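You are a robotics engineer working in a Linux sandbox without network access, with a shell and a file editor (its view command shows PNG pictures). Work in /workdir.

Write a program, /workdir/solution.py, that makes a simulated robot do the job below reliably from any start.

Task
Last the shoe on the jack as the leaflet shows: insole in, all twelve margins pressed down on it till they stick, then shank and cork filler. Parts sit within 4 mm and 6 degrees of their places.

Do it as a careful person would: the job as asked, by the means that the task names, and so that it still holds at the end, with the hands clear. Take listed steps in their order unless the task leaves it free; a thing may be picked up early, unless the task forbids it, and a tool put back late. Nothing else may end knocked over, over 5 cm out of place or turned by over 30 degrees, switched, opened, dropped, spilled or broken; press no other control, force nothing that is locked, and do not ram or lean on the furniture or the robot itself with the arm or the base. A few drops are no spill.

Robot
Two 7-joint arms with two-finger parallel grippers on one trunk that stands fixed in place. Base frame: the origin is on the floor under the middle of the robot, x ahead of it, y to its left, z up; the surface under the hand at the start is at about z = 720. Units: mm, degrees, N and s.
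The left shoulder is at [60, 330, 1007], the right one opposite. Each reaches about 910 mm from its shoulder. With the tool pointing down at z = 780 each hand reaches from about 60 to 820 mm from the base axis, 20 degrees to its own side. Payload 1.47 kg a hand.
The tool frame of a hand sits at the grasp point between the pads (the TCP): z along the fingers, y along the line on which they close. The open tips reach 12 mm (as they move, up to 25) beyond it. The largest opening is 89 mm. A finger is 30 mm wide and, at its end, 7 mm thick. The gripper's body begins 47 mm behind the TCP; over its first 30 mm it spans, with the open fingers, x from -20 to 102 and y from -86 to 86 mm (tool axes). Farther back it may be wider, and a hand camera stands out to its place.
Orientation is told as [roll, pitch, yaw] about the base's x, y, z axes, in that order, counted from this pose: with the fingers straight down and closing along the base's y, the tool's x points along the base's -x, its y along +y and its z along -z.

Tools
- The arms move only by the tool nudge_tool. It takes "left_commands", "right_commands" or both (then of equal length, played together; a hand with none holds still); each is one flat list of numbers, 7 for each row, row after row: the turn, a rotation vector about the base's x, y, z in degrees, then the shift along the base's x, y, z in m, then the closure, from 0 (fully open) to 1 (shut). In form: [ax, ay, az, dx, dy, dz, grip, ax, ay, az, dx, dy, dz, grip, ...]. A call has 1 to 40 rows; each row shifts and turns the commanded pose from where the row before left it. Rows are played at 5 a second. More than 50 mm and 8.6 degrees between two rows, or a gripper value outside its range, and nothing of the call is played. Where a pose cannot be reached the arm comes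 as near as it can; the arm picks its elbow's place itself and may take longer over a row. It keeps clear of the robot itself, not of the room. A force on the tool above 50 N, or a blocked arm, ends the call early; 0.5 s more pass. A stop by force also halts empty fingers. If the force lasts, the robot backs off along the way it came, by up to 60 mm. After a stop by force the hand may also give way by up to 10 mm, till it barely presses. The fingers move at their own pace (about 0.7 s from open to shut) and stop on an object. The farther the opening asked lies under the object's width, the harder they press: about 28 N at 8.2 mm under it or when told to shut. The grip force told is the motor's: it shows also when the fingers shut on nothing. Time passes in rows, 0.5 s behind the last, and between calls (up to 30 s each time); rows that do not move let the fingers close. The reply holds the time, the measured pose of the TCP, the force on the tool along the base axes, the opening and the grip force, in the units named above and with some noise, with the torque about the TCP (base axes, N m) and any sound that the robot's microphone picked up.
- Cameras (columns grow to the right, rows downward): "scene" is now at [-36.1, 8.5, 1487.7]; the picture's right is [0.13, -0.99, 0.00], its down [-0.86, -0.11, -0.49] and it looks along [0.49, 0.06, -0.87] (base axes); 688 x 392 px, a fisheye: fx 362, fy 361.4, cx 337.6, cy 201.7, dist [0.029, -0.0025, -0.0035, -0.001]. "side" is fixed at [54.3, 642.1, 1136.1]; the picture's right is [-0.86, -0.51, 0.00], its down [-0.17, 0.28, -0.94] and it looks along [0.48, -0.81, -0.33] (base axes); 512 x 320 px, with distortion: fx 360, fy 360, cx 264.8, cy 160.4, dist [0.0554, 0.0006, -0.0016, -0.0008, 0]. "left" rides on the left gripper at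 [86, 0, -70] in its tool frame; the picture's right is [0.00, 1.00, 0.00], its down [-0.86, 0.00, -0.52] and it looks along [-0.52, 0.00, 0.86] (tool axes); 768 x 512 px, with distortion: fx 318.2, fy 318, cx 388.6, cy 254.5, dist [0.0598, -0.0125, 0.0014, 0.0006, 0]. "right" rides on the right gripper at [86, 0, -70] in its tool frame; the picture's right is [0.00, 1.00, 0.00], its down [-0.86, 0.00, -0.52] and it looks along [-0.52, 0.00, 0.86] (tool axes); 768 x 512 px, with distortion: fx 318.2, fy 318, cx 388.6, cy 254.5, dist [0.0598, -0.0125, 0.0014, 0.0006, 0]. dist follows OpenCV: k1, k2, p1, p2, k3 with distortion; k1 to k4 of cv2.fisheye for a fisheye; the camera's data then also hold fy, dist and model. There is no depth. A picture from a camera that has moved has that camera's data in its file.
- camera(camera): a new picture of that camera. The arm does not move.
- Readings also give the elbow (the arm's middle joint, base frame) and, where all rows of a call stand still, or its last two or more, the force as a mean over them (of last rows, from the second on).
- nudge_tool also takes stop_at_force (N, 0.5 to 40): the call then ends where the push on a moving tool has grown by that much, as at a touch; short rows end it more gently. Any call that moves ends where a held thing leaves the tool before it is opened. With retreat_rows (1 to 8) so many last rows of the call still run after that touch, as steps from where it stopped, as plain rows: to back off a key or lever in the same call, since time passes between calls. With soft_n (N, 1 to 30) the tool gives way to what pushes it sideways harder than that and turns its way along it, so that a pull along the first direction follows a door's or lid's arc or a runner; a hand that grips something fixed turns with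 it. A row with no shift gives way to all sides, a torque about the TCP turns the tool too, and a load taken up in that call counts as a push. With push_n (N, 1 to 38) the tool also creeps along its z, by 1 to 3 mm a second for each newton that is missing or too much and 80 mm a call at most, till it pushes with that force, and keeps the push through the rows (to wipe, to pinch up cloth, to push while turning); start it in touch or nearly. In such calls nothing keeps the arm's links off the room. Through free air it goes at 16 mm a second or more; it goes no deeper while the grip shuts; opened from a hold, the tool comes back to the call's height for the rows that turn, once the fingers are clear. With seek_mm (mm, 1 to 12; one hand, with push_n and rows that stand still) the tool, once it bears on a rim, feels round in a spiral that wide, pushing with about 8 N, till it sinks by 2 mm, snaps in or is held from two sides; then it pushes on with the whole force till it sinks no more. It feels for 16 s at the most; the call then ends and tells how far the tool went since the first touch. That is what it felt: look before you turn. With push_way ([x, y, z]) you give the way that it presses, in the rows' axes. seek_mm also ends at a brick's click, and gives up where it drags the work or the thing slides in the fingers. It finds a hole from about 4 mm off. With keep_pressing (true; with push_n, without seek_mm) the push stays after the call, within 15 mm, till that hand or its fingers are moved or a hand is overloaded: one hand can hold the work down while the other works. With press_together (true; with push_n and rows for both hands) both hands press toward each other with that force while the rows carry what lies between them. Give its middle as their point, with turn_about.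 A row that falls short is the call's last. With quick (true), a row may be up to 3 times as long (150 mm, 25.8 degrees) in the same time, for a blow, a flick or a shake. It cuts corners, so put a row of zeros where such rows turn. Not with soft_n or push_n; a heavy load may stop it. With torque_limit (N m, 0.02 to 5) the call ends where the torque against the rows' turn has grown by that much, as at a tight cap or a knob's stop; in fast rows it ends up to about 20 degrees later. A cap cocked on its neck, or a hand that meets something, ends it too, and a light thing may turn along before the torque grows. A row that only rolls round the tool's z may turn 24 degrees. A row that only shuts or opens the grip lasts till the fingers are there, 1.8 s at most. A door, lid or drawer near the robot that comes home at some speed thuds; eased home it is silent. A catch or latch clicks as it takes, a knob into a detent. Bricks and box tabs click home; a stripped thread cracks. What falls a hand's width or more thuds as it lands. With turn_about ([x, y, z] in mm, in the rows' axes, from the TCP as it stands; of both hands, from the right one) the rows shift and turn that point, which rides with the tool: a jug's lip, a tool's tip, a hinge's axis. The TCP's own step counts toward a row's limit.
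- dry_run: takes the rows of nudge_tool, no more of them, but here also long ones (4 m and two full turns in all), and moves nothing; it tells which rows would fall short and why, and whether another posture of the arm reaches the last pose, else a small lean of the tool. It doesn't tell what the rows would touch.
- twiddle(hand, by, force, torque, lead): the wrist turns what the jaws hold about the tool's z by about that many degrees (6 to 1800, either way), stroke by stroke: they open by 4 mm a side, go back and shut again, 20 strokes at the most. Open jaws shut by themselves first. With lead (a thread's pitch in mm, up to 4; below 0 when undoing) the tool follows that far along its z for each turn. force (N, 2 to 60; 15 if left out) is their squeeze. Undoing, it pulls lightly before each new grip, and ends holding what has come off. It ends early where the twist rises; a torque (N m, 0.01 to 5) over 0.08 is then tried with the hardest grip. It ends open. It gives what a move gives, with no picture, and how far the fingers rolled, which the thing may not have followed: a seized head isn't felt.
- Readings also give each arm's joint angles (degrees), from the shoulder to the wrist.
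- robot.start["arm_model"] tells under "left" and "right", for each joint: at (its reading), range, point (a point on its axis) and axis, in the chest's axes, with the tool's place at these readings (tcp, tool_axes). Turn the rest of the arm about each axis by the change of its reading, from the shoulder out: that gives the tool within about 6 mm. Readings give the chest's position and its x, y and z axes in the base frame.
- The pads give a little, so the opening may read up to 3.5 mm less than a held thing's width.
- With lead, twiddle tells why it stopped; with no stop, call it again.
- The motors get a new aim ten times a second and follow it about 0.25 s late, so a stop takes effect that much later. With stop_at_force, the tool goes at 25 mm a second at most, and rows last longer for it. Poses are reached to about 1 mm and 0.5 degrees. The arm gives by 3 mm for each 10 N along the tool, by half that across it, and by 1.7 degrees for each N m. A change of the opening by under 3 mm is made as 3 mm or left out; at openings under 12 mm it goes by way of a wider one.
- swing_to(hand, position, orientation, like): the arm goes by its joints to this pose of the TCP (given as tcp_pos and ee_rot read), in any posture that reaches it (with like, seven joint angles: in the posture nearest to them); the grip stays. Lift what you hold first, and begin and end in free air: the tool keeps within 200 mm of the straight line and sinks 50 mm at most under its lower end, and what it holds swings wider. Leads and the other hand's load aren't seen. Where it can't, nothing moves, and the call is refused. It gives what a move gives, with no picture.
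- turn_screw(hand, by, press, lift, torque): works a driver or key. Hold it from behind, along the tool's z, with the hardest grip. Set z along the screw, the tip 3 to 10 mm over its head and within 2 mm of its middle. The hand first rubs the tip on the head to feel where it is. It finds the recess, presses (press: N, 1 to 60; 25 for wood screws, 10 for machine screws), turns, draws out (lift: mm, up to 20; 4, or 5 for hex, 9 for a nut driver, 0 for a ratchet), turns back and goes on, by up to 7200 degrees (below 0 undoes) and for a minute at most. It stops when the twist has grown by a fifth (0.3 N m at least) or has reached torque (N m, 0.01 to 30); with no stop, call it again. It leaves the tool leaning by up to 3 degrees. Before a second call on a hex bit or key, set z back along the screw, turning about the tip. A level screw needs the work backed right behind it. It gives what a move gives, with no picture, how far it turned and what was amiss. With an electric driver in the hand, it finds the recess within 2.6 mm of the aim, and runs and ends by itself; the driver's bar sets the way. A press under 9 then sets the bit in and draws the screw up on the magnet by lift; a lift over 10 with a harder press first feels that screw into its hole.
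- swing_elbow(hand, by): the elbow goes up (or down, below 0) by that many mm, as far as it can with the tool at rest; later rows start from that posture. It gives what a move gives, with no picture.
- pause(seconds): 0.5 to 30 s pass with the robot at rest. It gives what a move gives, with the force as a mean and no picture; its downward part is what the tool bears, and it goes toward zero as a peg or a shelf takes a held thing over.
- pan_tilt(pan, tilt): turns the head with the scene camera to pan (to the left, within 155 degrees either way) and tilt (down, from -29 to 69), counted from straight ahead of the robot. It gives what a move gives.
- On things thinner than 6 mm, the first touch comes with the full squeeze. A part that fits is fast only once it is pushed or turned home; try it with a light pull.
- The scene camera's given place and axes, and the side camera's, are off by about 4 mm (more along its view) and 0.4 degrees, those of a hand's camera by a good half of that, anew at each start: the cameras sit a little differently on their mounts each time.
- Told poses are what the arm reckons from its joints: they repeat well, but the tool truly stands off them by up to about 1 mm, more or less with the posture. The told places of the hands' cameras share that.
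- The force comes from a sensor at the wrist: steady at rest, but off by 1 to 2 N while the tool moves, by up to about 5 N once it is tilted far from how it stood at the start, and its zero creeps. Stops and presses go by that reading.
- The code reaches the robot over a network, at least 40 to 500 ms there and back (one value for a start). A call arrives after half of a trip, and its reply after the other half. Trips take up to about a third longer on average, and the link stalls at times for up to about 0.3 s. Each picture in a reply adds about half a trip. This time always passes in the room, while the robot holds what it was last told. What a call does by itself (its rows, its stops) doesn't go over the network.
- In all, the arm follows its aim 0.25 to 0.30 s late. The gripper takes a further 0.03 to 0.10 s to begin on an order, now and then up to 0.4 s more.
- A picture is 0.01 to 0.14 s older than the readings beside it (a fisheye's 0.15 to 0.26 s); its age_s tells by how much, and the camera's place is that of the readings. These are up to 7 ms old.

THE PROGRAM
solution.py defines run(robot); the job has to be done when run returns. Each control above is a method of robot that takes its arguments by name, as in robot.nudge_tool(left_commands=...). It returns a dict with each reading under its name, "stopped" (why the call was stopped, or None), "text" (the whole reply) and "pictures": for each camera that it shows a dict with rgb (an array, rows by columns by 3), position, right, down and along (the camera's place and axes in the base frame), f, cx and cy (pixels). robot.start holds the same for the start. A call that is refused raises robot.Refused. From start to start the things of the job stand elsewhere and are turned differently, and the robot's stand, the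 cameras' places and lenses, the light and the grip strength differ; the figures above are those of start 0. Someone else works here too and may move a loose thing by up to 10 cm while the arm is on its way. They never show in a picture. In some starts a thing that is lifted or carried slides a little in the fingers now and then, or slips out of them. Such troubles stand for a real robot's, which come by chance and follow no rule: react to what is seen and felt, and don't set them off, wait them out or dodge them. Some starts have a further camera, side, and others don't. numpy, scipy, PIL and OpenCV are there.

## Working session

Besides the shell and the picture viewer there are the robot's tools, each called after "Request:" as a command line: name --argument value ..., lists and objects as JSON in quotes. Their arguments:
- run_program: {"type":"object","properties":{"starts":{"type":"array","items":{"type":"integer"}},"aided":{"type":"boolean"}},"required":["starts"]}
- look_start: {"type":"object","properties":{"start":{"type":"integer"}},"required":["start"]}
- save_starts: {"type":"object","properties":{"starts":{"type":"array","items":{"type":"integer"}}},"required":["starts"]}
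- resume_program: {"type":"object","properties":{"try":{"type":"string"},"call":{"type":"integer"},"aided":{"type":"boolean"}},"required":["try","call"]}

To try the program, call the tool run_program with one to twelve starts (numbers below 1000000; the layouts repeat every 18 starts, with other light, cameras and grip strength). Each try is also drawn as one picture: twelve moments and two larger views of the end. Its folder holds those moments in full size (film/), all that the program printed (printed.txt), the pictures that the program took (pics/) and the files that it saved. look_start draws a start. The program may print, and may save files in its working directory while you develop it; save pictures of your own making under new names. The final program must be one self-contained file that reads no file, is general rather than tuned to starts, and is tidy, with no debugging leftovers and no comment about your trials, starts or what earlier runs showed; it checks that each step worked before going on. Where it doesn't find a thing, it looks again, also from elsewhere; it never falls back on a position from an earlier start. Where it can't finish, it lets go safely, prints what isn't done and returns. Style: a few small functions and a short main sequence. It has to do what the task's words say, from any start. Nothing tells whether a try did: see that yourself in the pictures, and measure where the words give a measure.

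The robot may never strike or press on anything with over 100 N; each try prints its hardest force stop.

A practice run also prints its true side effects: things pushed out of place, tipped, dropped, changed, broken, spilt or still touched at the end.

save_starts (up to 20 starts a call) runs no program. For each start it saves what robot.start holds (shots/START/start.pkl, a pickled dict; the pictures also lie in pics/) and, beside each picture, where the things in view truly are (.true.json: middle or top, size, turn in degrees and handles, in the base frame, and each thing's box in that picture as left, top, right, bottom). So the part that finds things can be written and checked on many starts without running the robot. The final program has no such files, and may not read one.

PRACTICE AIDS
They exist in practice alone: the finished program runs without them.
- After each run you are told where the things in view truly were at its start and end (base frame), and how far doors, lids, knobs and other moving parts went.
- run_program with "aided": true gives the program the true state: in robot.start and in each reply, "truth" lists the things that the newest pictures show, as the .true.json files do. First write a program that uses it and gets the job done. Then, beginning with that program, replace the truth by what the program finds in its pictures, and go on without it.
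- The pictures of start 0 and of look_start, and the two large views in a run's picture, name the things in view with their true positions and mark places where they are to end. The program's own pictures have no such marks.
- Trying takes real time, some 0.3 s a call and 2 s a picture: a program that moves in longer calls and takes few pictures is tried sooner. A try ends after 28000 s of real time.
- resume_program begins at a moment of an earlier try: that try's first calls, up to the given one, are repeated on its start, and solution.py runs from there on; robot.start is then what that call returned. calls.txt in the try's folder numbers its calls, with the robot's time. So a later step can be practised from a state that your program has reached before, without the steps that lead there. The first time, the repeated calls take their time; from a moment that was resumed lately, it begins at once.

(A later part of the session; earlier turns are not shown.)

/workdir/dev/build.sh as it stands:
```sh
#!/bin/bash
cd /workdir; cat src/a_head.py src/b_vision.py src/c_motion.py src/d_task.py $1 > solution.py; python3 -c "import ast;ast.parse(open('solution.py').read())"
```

```bash
cd /workdir; cat src/d_task.py; cat dev/hook.py
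```

```text
# ---------------------------------------------------------------- finding things

class Bench:
    """The robot's hands and what is known of the shoe and the rests."""

    def __init__(self, robot):
        self.robot = robot
        self.left, self.right = self.hands = Hand(robot, 'left'), Hand(robot, 'right')
        self.shoe, self.shoe_top = None, HINGE + 23
        self.rest, self.rest_slid = None, np.zeros(3)

    def use(self, hand):
        """Make way for this hand."""
        for other in self.hands:
            if other is not hand and not other.park():
                raise Unfinished(f'the {other.side} hand does not get out of the way')
        return hand

    def hands_for(self, frame):
        """Both hands, first the one on the side of the shoe where the frame lies."""
        return self.hands if relative(frame, self.shoe)[1, 3] > 20 else self.hands[::-1]

    def outward(self, frame):
        """The level direction away from the jack on the frame's side."""
        return self.shoe[:3, 1] * np.sign(relative(frame, self.shoe)[1, 3])

    def note_rest(self, part, found):
        """Learn where a rest stands from the part that lies on it as it was laid out."""
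        middle, half_width = part.rest
        self.rest = Block(at_height(levelled(found) @ pose(x=middle), REST_BOARD), (130, half_width))

    def rest_leeway(self):
        """How much farther the rest may be slid."""
        return 0 if self.rest is None else REST_TRAVEL - np.linalg.norm(self.rest_slid)

    def blocks(self):
        """What stands in the way on the table: the jack's base, and the rest that is in use."""
        return [Block(at_height(self.shoe, JACK_BASE), (130, 46)), *filter(None, [self.rest])]

    def overview(self, part, centre, height, radius):
        """Where the head's camera sees the part, roughly."""
        self.use(None)
        view = View(self.robot.camera(camera='scene')['pictures']['scene'])
        view.learn_table_colour(pose(500, 0))
        return search(view, part, centre, height, radius)


def measure_last(hand, rough):
    """The last's pose as this hand sees it, or None."""
    hand.calibrate(rough)
    view = hand.look_from(apply(rough, [-110, 0, 0]), LOOK_HEIGHT, heading(rough))
    score, guess = search(view, LAST, rough[:2, 3], LAST_TOP, 60)
    if score < 0.3:
        return None
    view = hand.look_from(apply(guess, [-132, 0, 0]), 960, heading(guess))
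    found, share = fit_part([view], LAST, guess, (4, 4, .01, 3, .01, .01))
    return found if share > 0.45 else None


def find_shoe(bench):
    for pan in (None, 0, -25, 25):
        if pan is not None:
            bench.robot.pan_tilt(pan=pan, tilt=55)
        score, rough = bench.overview(LAST, (500, 0), LAST_TOP, 400)
        if score < 0.25:
            continue
        for hand in bench.right, bench.left:
            bench.shoe = hand.shoe = measure_last(bench.use(hand), rough)
        if all(hand.shoe is not None for hand in bench.hands):
            return
    raise Unfinished('the last was not found')


def recognise(views, part, centre):
    """The face of the part that is up (itself or its upturned twin) and its pose, or None."""
    best, best_share = None, 0.5
    for roll, level in product((0, 55), (REST_BATTENS, TABLE_TOP, HINGE)):
        for face in [part] if part is SHANK else [part, upturned(part)]:
            score, guess = search(views[0], face, centre, level + part.thickness + roll / 5, 200, roll)
            for way in {roll, -roll} if score > 0.15 else ():
                found, share = fit_part(views, face, guess @ pose(roll=way), (6, 6, 8, 4, 6, 10), (12, 6, 3, 2))
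                if share > best_share and tilt(found) < 85:
                    best, best_share = (face, found), share
        if best_share > 0.9:
            break
    return best


def look_for(bench, part, place):
    """Recognise the part in two pictures of that place."""
    hand = bench.use(bench.hands_for(place)[0])
    spots = [place[:2, 3] + bench.shoe[:2, 1] * outward * hand.sign - [100, 0] for outward in (35, 130)]
    return recognise([hand.look_from(spot, LOOK_HEIGHT) for spot in spots], part, place[:2, 3])


def locate(bench, part, near):
    """Look for the part where it was last, where the head sees it, then round the jack."""
    def places():
        if near is not None:
            yield near
        yield bench.overview(part, bench.shoe[:2, 3], REST_BATTENS + part.thickness, 330)[1]
        for along, across in product((0, -170, 120), (-130, 130)):
            yield bench.shoe @ pose(along, across)

    for place in places():
        seen = look_for(bench, part, place)
        if seen is not None and distance(seen[1], place) > 80:
            seen = look_for(bench, part, seen[1])
        if seen is not None:
            return seen
    raise Unfinished(f'the {part.name} was not found')


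def refit(view, part, guess):
    """The part's pose if it lies about as guessed or has slid a little from there, else None."""
    best, best_share = fit_part([view], part, guess, (3, 3, 2, 3, 2, 2))
    for slip in pose(-10), pose(10), pose(z=-7), pose(pitch=-10), pose(pitch=10), pose(-20), pose(20):
        if best_share < 0.85:
            found, share = fit_part([view], part, guess @ slip, (5, 3, 4, 3, 5, 2), (24, 12, 6, 3, 2))
            if share > best_share + 0.05:
                best, best_share = found, share
    return best if best_share > 0.35 else None


# ---------------------------------------------------------------- making room for the gripper

def on_shoe(found):
    return found[2, 3] > LAST_TOP - 10


def on_rest(part, found):
    heights = apply(found, rim(part.outline)[0])[:, 2] - part.thickness
    return np.ptp(heights) < 9 and abs(heights.mean() - REST_BATTENS) < 5


def grasp(found, grip, turn):
    """The hand's frame for a grip from the heel (turn 0) or from the toe (180), the fingers upright."""
    x, y, yaw, width = grip
    spot = found @ pose(x, y, 0, yaw + turn)
    yaw, pitch, _ = angles(spot)
    lower_edge = spot[2, 3] - abs(spot[2, 1]) * width / 2
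    return pose(*spot[:2, 3], lower_edge, yaw, pitch * (abs(pitch) > 5)) @ pose(z=finger_length(width) - GRIP_DEPTH)


def clearance(bench, frame, opening):
    """The gap between the shoe's outline and those parts of the gripper that go below its top."""
    knuckle = np.interp(opening, [8, 30, 64, OPEN], [56, 65, 78.5, 86])
    boxes = [(0, 15, opening / 2 + 8, -8), (0, 9, knuckle, 40), (0, 37, 52, 47),
             (-52, 53, 22, 65), (30, 30, 35, 80)]
    points = apply(frame, np.vstack([SQUARE * [long, wide, 0] + [x, 0, z] for x, long, wide, z in boxes]))
    low = apply(np.linalg.inv(bench.shoe), points[points[:, 2] < bench.shoe_top])
    return min((-cv2.pointPolygonTest(np.float32(SOLE), (x, y), True) for x, y, _ in low), default=99)


def has_room(bench, found, grip, turn, spare):
    """Whether the gripper keeps off the shoe, and its fingers off what stands higher than the part."""
    frame, opening = grasp(found, grip, turn), grip[3] + 7
    fingers = apply(frame, SQUARE * [15, opening / 2 + 8, 0] + [0, 0, GRIP_DEPTH - finger_length(opening)])
    higher = [block for block in bench.blocks() if block.frame[2, 3] > fingers[:, 2].mean() - 3]
    return (all(gap(fingers, block) > spare for block in higher)
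            and clearance(bench, frame, opening) > spare + (10 if bench.shoe_top > HINGE + 10 else 4))


def can_slide(bench, part, found, shift):
    """Whether the part may be slid that far: on its rest, with its rest, or over the free table."""
    def keeps_off(points, block, by):
        return gap(points + shift, block) > min(gap(points, block) - 1, by)

    if on_rest(part, found):
        if part.name == INSOLE.name:
            return gap(found[:3, 3] + shift, Block(bench.rest.frame, (45, 20))) < 0
        board = apply(bench.rest.frame, SQUARE * [*bench.rest.size, 0])
        return np.linalg.norm(bench.rest_slid + shift) < REST_TRAVEL and keeps_off(board, bench.blocks()[0], 5)
    edge = apply(found, rim(part.outline)[0])
    beside = [Block(bench.shoe @ pose(*at), (200, 400)) for at in ((-390, 0), (0, 635), (0, -635), (380, 0))]
    return (all(keeps_off(edge, block, -3) for block in bench.blocks() + beside[3:])
            and all(keeps_off(found[:3, 3], block, 0) for block in beside[:3]))


def trapped(bench, part, found):
    """Whether the part has fallen between the jack and a rest that may still be slid away."""
    return (bench.rest_leeway() > 8 and not on_rest(part, found)
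            and (bench.rest.frame - found)[:3, 3] @ bench.outward(found) > 0
            and gap(apply(found, rim(part.outline)[0]), bench.rest) < 30)


def slides(bench, part, found):
    """The shifts that sliding the part can give, the shortest first, each with its first stretch."""
    downhill = found[:2, 2] @ bench.shoe[:2, :2] * (tilt(found) > 15)
    queue, seen = [] if trapped(bench, part, found) else [(0, (0, 0), None)], {(0, 0)}
    while queue:
        _, cell, stretch = heappop(queue)
        shift = 5 * bench.shoe[:3, :2] @ cell
        if can_slide(bench, part, found, shift):
            stretch = shift if np.linalg.norm(shift) < 60 else stretch
            yield shift, stretch
            for near in set(product(*((at - 1, at, at + 1) for at in cell))) - seen:
                seen.add(near)
                heappush(queue, (np.hypot(*near) - downhill @ near, near, stretch))


def plan(bench, part, found, place, stuck):
    """A hand, a grip that reaches both part and place, and the slide that has to come first, if any."""
    @lru_cache
    def reaches(hand, grip, turn):
        take, give = (grasp(at, grip, turn) @ pose(yaw=-4 * hand.sign) for at in (found, hand.shoe @ place))
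        return hand.reaches(at_height(take, TRAVEL_HEIGHT), take, at_height(give, TRAVEL_HEIGHT), give)

    options = [(grip, turn) for turn in (0, 180) for grip in part.grips]
    must_slide = stuck or tilt(found) > 28
    for hand in map(bench.use, bench.hands_for(found)):
        for option in options:
            free = on_shoe(found) or not must_slide and has_room(bench, found, *option, 0)
            if free and reaches(hand, *option):
                return hand, option, None
        for shift, stretch in slides(bench, part, found):
            for option in options if np.linalg.norm(shift) > 12 * must_slide else ():
                if has_room(bench, pose(*shift) @ found, *option, 5) and reaches(hand, *option):
                    return hand, option, stretch
    return None


def rub(hand, touch, force, motion=None, step=3):
    """Press with the shut fingertips at the touch, and take what lies there along by the motion."""
    hand.opening = 0
    if hand.travel(at_height(touch, TRAVEL_HEIGHT)) and hand.feel(raised(touch, 15)):
        if not hand.feel(raised(touch, -8), step=1.5, force=1.5):
            hand.press(force)
            if motion is not None:
                hand.drag(motion @ hand.frame(), force, step)
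    hand.rise()


def slide_home(hand, found, target, yaw):
    """Slide and turn a part that lies on the shoe to the target."""
    motion = at_height(target, found[2, 3]) @ np.linalg.inv(levelled(found))
    rub(hand, touching(found[:3, 3], yaw), 2.5, motion, step=1)


def slide(bench, hand, spot, shift, force):
    """Slide the thing whose top and heading the spot gives, leaning the hand away from the shoe."""
    for lean, yaw in product(range(0, 51, 10), (wrap(heading(spot), 180), heading(bench.shoe))):
        touch = touching(spot[:3, 3], hand.easy_yaw(yaw), bench.outward(spot), lean)
        way = [pose(*by * shift) @ touch for by in (0, 0.5, 1)]
        if min(clearance(bench, at, 0) for at in way) > 9 and hand.reaches(at_height(touch, TRAVEL_HEIGHT), *way):
            return rub(hand, touch, force, pose(*shift))
    raise Unfinished('a part lies too near the jack')


def slide_rest(bench, hand, shift):
    slide(bench, hand, bench.rest.frame, shift, 8)
    bench.rest = Block(pose(*0.8 * shift) @ bench.rest.frame, bench.rest.size)
    bench.rest_slid = bench.rest_slid + shift


def make_room(bench, hand, part, found, shift):
    """Slide the part by the shift; a filler that lies on its rest goes along with the rest."""
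    if part.name == INSOLE.name:
        slide(bench, hand, found @ pose(x=-37), shift, 3)
    elif on_rest(part, found):
        slide_rest(bench, hand, shift)
    else:
        slide(bench, hand, found, shift, 3)


def widen_gap(bench, part):
    """Slide the rest away from the jack as far as it may go, to free a part that lies between them."""
    if bench.rest_leeway() < 8:
        raise Unfinished(f'the gripper finds no way to the {part.name}')
    hand = bench.use(bench.hands_for(bench.rest.frame)[0])
    slide_rest(bench, hand, bench.rest_leeway() * bench.outward(bench.rest.frame))


# ---------------------------------------------------------------- picking and placing

def in_hand(hand, part, held):
    """The held part's pose in the hand, measured anew; None if it is gone or has swung away."""
    seen = refit(hand.view(), part, hand.frame() @ held) if hand.holds() else None
    return None if seen is None else relative(seen, hand.frame())


def take(hand, part, found, grip, turn):
    """Grip the part and lift it; its pose in the hand, or None with the hand empty."""
    hand.opening, over = grip[3] + 7, raised(grasp(found, grip, turn), 32)
    if not (hand.travel(at_height(over, TRAVEL_HEIGHT)) and hand.feel(over, 5)):
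        return None
    seen = refit(hand.view(), part, found)
    if seen is None or distance(seen, found) > 6:
        return None
    target = grasp(seen, grip, turn)
    hand.feel(raised(target, 20), step=4)
    hand.feel(target, step=2, force=3)
    if hand.frame()[2, 3] > target[2, 3] + GRIP_DEPTH - 2:
        return None
    hand.grip(grip[3] - 10)
    hand.taken_from, held = hand.frame(), relative(seen, hand.frame())
    for height, step in ((hand.frame()[2, 3] + 20, 5), (TRAVEL_HEIGHT, 25)):
        hand.move(at_height(hand.taken_from, height), step=step)
        held = in_hand(hand, part, held)
        if held is None:
            hand.feel(raised(hand.taken_from, 1), step=3)
            hand.let_go()
            break
    return held


def hand_over(giver, taker, part, held, turn):
    """Pass a part that is held face down to the other hand; its pose in that hand, or None."""
    meeting, askew = pose(400, 0, 1050), np.degrees(np.arctan2(-held[1, 2], held[2, 2]))
    if not giver.travel(meeting @ pose(pitch=22, roll=-90 * giver.sign - askew / 2), step=25):
        return None
    x, y, yaw, width = part.handle
    grip, taker.opening = pose(x, y, finger_length(width) - GRIP_DEPTH, yaw + turn), width + 20
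    face = giver.frame() @ held @ pose(z=-part.thickness, roll=180)
    away = face @ grip @ pose(z=130)
    arrived = taker.travel(away) and taker.feel(face @ grip @ pose(z=32), 5)
    face = refit(taker.view(), part, face) if arrived else None
    if face is not None and taker.feel(face @ grip, step=2):
        taker.grip(width - 10)
    if not taker.holds():
        taker.grip(width + 20)
        taker.move(away, step=15)
        return None
    held = relative(face, taker.frame())
    giver.grip(giver.opening + 30)
    giver.move(giver.frame() @ pose(z=130), step=15)
    return held if giver.park() and taker.move(meeting, step=25) else None


def pick(bench, part, place, near):
    """Find the part and take it; the hand, and the part's pose in that hand.

    A part on the shoe that the fingers can't get hold of is slid to its place; the pose is then None.
    """
    misses = 0
    for _ in range(20):
        face, found = locate(bench, part, near)
        if on_rest(part, found) and (near is None or bench.rest is None or gap(found[:3, 3], bench.rest) > 0):
            bench.note_rest(part, found)
        way, near = plan(bench, face, found, place, stuck=misses > 1), found
        if way is None:
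            widen_gap(bench, part)
            continue
        hand, (grip, turn), shift = way
        if shift is not None:
            make_room(bench, hand, face, found, shift)
            misses = 0
            continue
        if misses > 1 and on_shoe(found) and face is part:
            slide_home(hand, found, hand.shoe @ place, heading(hand.frame()))
            return hand, None
        held = take(hand, face, found, grip, turn)
        misses += held is None
        if held is not None and face is not part:
            giver, hand = hand, bench.left if hand is bench.right else bench.right
            held = hand_over(giver, hand, part, held, turn)
            if held is None:
                bench.use(giver).put_back()
        if held is not None:
            return hand, held
    raise Unfinished(f'the {part.name} could not be picked up')


def put(hand, part, held, place):
    """Bring the held part down over its place and let it go; False if it is lost on the way."""
    target = raised(hand.shoe @ place, 12 if part is INSOLE else 0)
    over = raised(target, 75 if part is INSOLE else 50)
    hand.move(at_height(levelled(hand.frame() @ held), over[2, 3]) @ np.linalg.inv(held), step=25)
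    if not hand.move(over @ np.linalg.inv(held), step=25) and hand.holds():
        raise Unfinished(f'the way to the shoe is blocked for the {part.name}')
    for height, step in ((16, 4), (0, 1)):
        seen = in_hand(hand, part, held)
        held = held if seen is None else seen
        if not (hand.holds() and hand.feel(raised(target, height) @ np.linalg.inv(held), step, force=2)):
            break
    kept = hand.holds()
    hand.let_go()
    return kept


def inspect(hand, part, target):
    """The part's pose counted from the target, or None if it does not lie about there."""
    heel = part.outline[:, 0].min()
    view = hand.look_from(apply(target, [heel, 0, 0]), 900 - 0.42 * heel, heading(target))
    seen = refit(view, part, target)
    if seen is None or distance(seen, target) > 6:
        seen = refit(view, part, search(view, part, target[:2, 3], target[2, 3], 20)[1])
    if seen is None or distance(seen, target) > 20 or tilt(seen) > (8 if part is INSOLE else 40):
        return None
    error = relative(seen, target)
    return error if abs(error[2, 3]) < 7 and abs(heading(error)) < 20 else None


def close_enough(error, play, turn):
    lies_flat = error[2, 3] < 2 and tilt(error) < 8
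    return lies_flat and np.linalg.norm(error[:2, 3] / play) < 1 and abs(heading(error)) < turn


def settle(hand, part, place):
    """Check the part in the shoe and slide it to its place; False if it has to be taken again."""
    target, yaw = hand.shoe @ place, heading(hand.frame())
    if part is not INSOLE:
        rub(hand, touching(target[:3, 3], yaw), 4)
    error, slack = inspect(hand, part, target), 0.4
    for _ in range(5):
        if error is None or close_enough(error, part.play, 2.5):
            break
        way = -error[:2, 3] / (np.linalg.norm(error[:2, 3]) + 1e-6)
        slide_home(hand, target @ error, target @ pose(*way * slack), yaw)
        error = inspect(hand, part, target)
        if error is not None:
            slack = np.clip(slack - error[:2, 3] @ way, 0, 2.5)
    return error is not None and close_enough(error, 3, 4.5)


def lay(bench, part, place):
    """Lay the part in its place, which is told in the last's frame."""
    near = None
    for _ in range(5):
        hand, held = pick(bench, part, place, near)
        if (held is None or put(hand, part, held, place)) and settle(hand, part, place):
            return
        near = hand.frame()
    raise Unfinished(f'the {part.name} is not in its place')


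# ---------------------------------------------------------------- the job

def hinge_frame(shoe, margin):
    return shoe @ pose(*margin[:2], HINGE - LAST_TOP, margin[2])


def fold(hand, margin):
    """Sweep a margin inward with the shut fingertips and press it down; False if out of reach."""
    hinge = hinge_frame(hand.shoe, margin)
    across = wrap(margin[2], 180)
    yaw = hand.easy_yaw(heading(hand.shoe) + (across if abs(across) < 45 else 0))
    side = hand.shoulder - hinge[:2, 3]
    for lean in (0, 8, 14, 20, 26):
        tool = touching(np.zeros(3), yaw, side, lean)
        front = (apply(tool, FINGERTIPS) @ hinge[:3, 1]).max()
        path = [pose(*apply(hinge, [0, inward, up])) @ tool
                for inward, up in ((-17 - front, 35), (-17 - front, 12), (-front, 12), (9, 6), (9, 35))]
        if hand.reaches(pose(*-12 * side / np.linalg.norm(side)) @ path[0], *path):
            break
    else:
        return False
    hand.opening = 0
    if hand.move(at_height(hand.frame(), max(path[0][2, 3], hand.frame()[2, 3])), path[0]):
        if hand.move(*path[1:4], step=5, stop_at_force=8):
            hand.feel(raised(path[3], -8), step=1.5, force=2)
            hand.press(10)
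        hand.move(at_height(hand.frame(), path[4][2, 3]), step=15)
    return True


def standing_margins(hand, margins):
    """The margins beside which the insole still shows."""
    middle = np.mean([x for x, _, _ in margins.values()])
    view = hand.look_from(apply(hand.shoe, [max(middle - 70, -132), 0, 0]), 930, heading(hand.shoe))
    likeness = view.likeness(INSOLE)
    patch = np.array([[(along, inward, 3) for along in range(-6, 7, 2)] for inward in range(8, 13)])
    return [name for name, margin in margins.items()
            if sample(likeness, view.project(apply(hinge_frame(hand.shoe, margin), patch))).mean() > 0.15]


def last_margins(bench):
    for margins in MARGINS:
        standing = list(margins)
        for _ in range(3):
            for name in standing:
                if not any(fold(bench.use(hand), margins[name]) for hand in (bench.right, bench.left)):
                    raise Unfinished(f'the {name} margin is out of reach')
            standing = standing_margins(bench.use(bench.right), margins)
            if not standing:
                break
        else:
            raise Unfinished(f'margins that do not stick: {", ".join(standing)}')
    bench.shoe_top = HINGE + 4


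def find_rivets(hand):
    """The seated insole's pose in the last's frame, measured by its rivets."""
    insole = hand.shoe @ pose(z=INSOLE.thickness)
    for along in (-90, -110, -75):
        view = hand.look_from(apply(insole, [along, 0, 0]), 890, heading(insole))
        found, share = fit_part([view], INSOLE._replace(outline=None), insole,
                                (2, 2, .01, .7, .01, .01), (12, 6, 3, 2))
        if share > 0.5:
            return relative(found, hand.shoe)
    raise Unfinished('the rivets were not found')


def lay_insole(bench):
    lay(bench, INSOLE, pose(*INSOLE_ON_LAST))
    bench.rest, bench.rest_slid = None, np.zeros(3)


def lay_shank(bench):
    lay(bench, SHANK, find_rivets(bench.use(bench.right)) @ pose(*SHANK_ON_INSOLE))


def lay_cork(bench):
    lay(bench, CORK, pose(*CORK_ON_LAST))


def run(robot):
    bench = Bench(robot)
    steps = {'insole': lay_insole, 'margins': last_margins, 'shank': lay_shank, 'cork filler': lay_cork}
    try:
        find_shoe(bench)
        for name, step in list(steps.items()):
            step(bench)
            del steps[name]
    except (Unfinished, robot.Refused) as reason:
        print(f'Not done: {", ".join(steps)} ({reason})')
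    for hand in bench.hands:
        hand.put_back()
        hand.park()


# ================= dev hook
import pickle as _pk
np.set_printoptions(precision=1,suppress=True,linewidth=200)
_NAME={'insole':'riveted insole board','shank':'wooden shank','cork filler':'cork filler'}
_S=dict(all={},n=0,truth={},t=0,fits=[])
def _par(M): return np.r_[M[:3,3],Rotation.from_matrix(M[:3,:3]).as_euler('xyz',degrees=True)[::-1]]
class _R:
    def __init__(s,r): s._r=r; s.start=r.start; s.Refused=r.Refused
    def __getattr__(s,k):
        f=getattr(s._r,k)
        def g(**kw):
            _S['n']+=1;r=f(**kw)
            if k=='camera': _S['pic']=_S['n'];_S['k']=_S.get('k',-1)+1
            if r.get('truth'): _S['truth']={t['name']:t for t in r['truth']};_S.setdefault('all',{}).update(_S['truth'])
            if k=='nudge_tool':
                h='left' if 'left_commands' in kw else 'right';_S['t']=r['t']
                short=[str(v)[:70] for q,v in r.items() if 'out of reach' in q]
                if short: print(' ',_S['n'],'SHORT',short)
                if (r['stopped'] and not(kw.get('stop_at_force')==2 and 'changed by' in r['stopped'] and r[h+'_gripper_width']<2)) or short or ('push_n' in kw and (kw['push_n']!=10 or abs(r[h+'_wrist_force'][2]-10)>2.5 or abs(r[h+'_ee_rot'][1])>2)) or 'sound' in r['text'].lower() or 'heard' in r['text'].lower():
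                    ex=[l[:90] for l in r['text'].split('\n') if not l.startswith(('t:','left','right','chest','head','stop'))]
                    print(' ',_S['n'],'t',r['t'],h,r[h+'_tcp_pos'],r[h+'_ee_rot'],'F',r[h+'_wrist_force'],'w',r[h+'_gripper_width'],(r['stopped'] or '').replace('the force on the tool changed by as much as','touch'+' '*99)[11:110].strip(),ex or '')
            return r
        return g
def _wrap(name,show):
    f=globals()[name]
    def g(*a,**k):
        r=f(*a,**k);show(r,*a,**k);return r
    globals()[name]=g
def _err(part,P):
    t=_S['truth'].get(_NAME.get(part.name))
    return f"true {t['centre']} yaw {t['yaw']} tilt {t['tilt']}" if t else ''
def _fit(r,views,part,guess,*a):
    P,s=r
    if len(views)==1 and len(a)!=2 or part.outline is None: print(_S['n'],'fit',part.name,_par(P),'share %.2f'%s,_err(part,P))
    _S['fits'].append(dict(pic=_S['pic'],k=_S['k'],part=part.name,up=not any(part.outline is o for o in(SOLE,CORK_SHAPE,SHANK_SHAPE,None)),rivets=part.outline is None,frame=views[-1].frame,frames=[v.frame for v in views],table=views[0].table_colour,guess=guess,P=P,share=s,truth=_S['truth'],args=a))
_wrap('fit_part',_fit)
_wrap('refit',lambda r,v,p,g:print(_S['n'],'refit',p.name,None if r is None else _par(relative(r,g))))
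_wrap('fit_mount',lambda r,*a:print(_S['n'],'mount',_par(r[0]),round(r[1],2)))
def _rec(r,views,part,c):
    F=[f for f in _S['fits'] if f['pic']==_S['pic']]
    best=[max([f['share'] for f in F if f['up']==u],default=0) for u in(False,True)]
    print(_S['n'],'recognise',part.name,None if r is None else('DOWN' if r[0] is not part else 'up'),'' if r is None else _par(r[1]),'shares %.2f %.2f'%tuple(best),len(F),_err(part,None))
_wrap('recognise',_rec)
_wrap('plan',lambda r,b,p,f,pl,stuck:print(_S['n'],'plan NONE',_par(relative(f,b.shoe))) if r is None else print(_S['n'],'plan',r[0].side,r[1][0][0],r[1][1],'shift',None if r[2] is None else r[2][:2]@b.shoe[:2,:2],'at',_par(relative(f,b.shoe))[[0,1,3]],'clear %.1f'%clearance(b,grasp(f,*r[1]),r[1][0][3]+7),'stuck' if stuck else ''))
_wrap('take',lambda r,h,p,*a:print(_S['n'],'took',p.name,'w',h.read('gripper_width'),None if r is None else _par(r)))
_wrap('hand_over',lambda r,g,h,p,*a:print(_S['n'],'handed',p.name,'w',h.read('gripper_width'),None if r is None else _par(r)))
_wrap('put',lambda r,h,p,held,place,*a:print(_S['n'],'put',p.name,r,'place',_par(h.shoe@place)))
_wrap('settle',lambda r,h,p,*a:print(_S['n'],'settle',p.name,r))
_wrap('rub',lambda r,h,t,f,m=None,*a,**k:print(_S['n'],'rub',_par(t),f,None if m is None else _par(m@t)-_par(t)))
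_wrap('find_rivets',lambda r,h:print(_S['n'],'rivets',_par(r)))
def _keep(r,b):
    _S.setdefault('states',{})[_S['n']]=dict(shoe=b.shoe,shoe_top=b.shoe_top,rest_slid=b.rest_slid,rest=b.rest and tuple(b.rest),hands=[{k:getattr(h,k) for k in('opening','mount','table_colour','shoe')} for h in b.hands]);print(_S['n'],'STATE')
    _pk.dump(_S['states'],open('states.pkl','wb'))
for _n in('find_shoe','lay_insole','last_margins','lay_shank'): _wrap(_n,_keep)
_wrap('standing_margins',lambda r,*a:print(_S['n'],'standing',r,{k[10:-7]:v['now'] for k,v in _S['truth'].items() if 'now' in v and k[10:-7] in a[1]}))
def _end(robot):
    T={t['name']:t for t in robot.camera(camera='scene').get('truth',[])};T={**_S['all'],**T}
    A,B=[],[]
    for g in MARGINS:
        for n,m in g.items():
            t=T.get(f'jack shoe {n} margin')
            if t: A.append(complex(m[0],29 if n=='inner waist' else m[1]));B.append(complex(*t['pivot'][:2]))
    if not A: return
    A=np.array(A);B=np.array(B);r=((B-B.mean())*np.conj(A-A.mean())).sum();y=45*round(np.degrees(np.angle(r))/45);r=np.exp(1j*np.radians(y));c=B.mean()-r*A.mean()
    o=[]
    for n,p in(('riveted insole board',0),('wooden shank',-37-2.4j),('cork filler',72.8-.3j)):
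        t=T[n];e=(complex(*t['centre'][:2])-c)/r-p;o.append('%s(%.1f,%.1f z%d y%d t%d)'%(n[:1],e.real,e.imag,t['centre'][2],t['yaw']-y,t['tilt']))
    print('END t%d'%_S['t'],*o,'up',[k[10:-7] for k,t in T.items() if t.get('now',0)>2 and 'margin' in k])
_run=run
def run(robot):
    import sys,io,contextlib
    with open('log.txt','w') as f,contextlib.redirect_stdout(f):
        try: _run(_R(robot));_end(robot)
        finally: _pk.dump(_S['fits'],open('fits.pkl','wb'))
    print([l for l in open('log.txt') if 'Not done' in l])
```

```bash
cd /workdir; cp -r src src_v6; bash dev/build.sh dev/hook.py; wc -l solution.py; cat dev/end.py; cat dev/big.py; cat dev/log.sh
```

```text
1066 solution.py
import glob,sys,cv2
sys.path.insert(0,'dev')
from mont import mont
ims=[]
for d in sorted(glob.glob(f'runs/{sys.argv[1]}_*')):
    P=sorted(f for f in glob.glob(d+'/pics/*.png') if 'left' in f[-10:] or 'right' in f[-10:])
    im=cv2.rotate(cv2.imread(P[-1]),cv2.ROTATE_180)[130:512,200:568].copy();cv2.putText(im,d[5:],(3,14),0,.5,(0,255,255));ims.append(im)
mont(ims,cols=3 if len(ims)<=6 else 4,scale=1)
import re,glob,sys,numpy as np
for d in sorted(glob.glob(f'runs/{sys.argv[1]}_*')):
    L=open(d+'/log.txt').read().split('\n');out=[]
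    for i,l in enumerate(L):
        if ' refit ' in l:
            m=re.search(r'\[(.*?)\]',l)
            if not m: out.append(l);continue
            v=np.array([float(x) for x in m.group(1).split()])
            if ' settle ' not in L[i+1] and ' rub ' not in L[i+1] and 'touch' not in L[i+1] and (np.hypot(*v[:2])>2.8 or abs(v[2])>2 or abs(v[3])>2 or abs(v[4])>3): out.append(re.sub(' +',' ',l))
        elif any(k in l for k in('heard','left the tool','passed its','None shares','False','Not done','handed','SHORT')) or ('standing' in l and '[]' not in l) or ('took' in l and 'None' in l): out.append(re.sub(' +',' ',l)[:130])
    print(d[5:],*out,sep='\n   ')
#!/bin/bash
# condensed log of a run: dev/log.sh RUN [pattern to drop]
grep -v "standing \[\]\|STATE\|mount\|fit last\|rivets\|${2:-zzzz}" /workdir/runs/$1/log.txt | sed -e 's/  */ /g;s/\[ /[/g;s/ \]/]/g;s/row [0-9]* ([a-z]* hand)://;s/; the commanded.*//;s/, /,/g' | cut -c1-150
```

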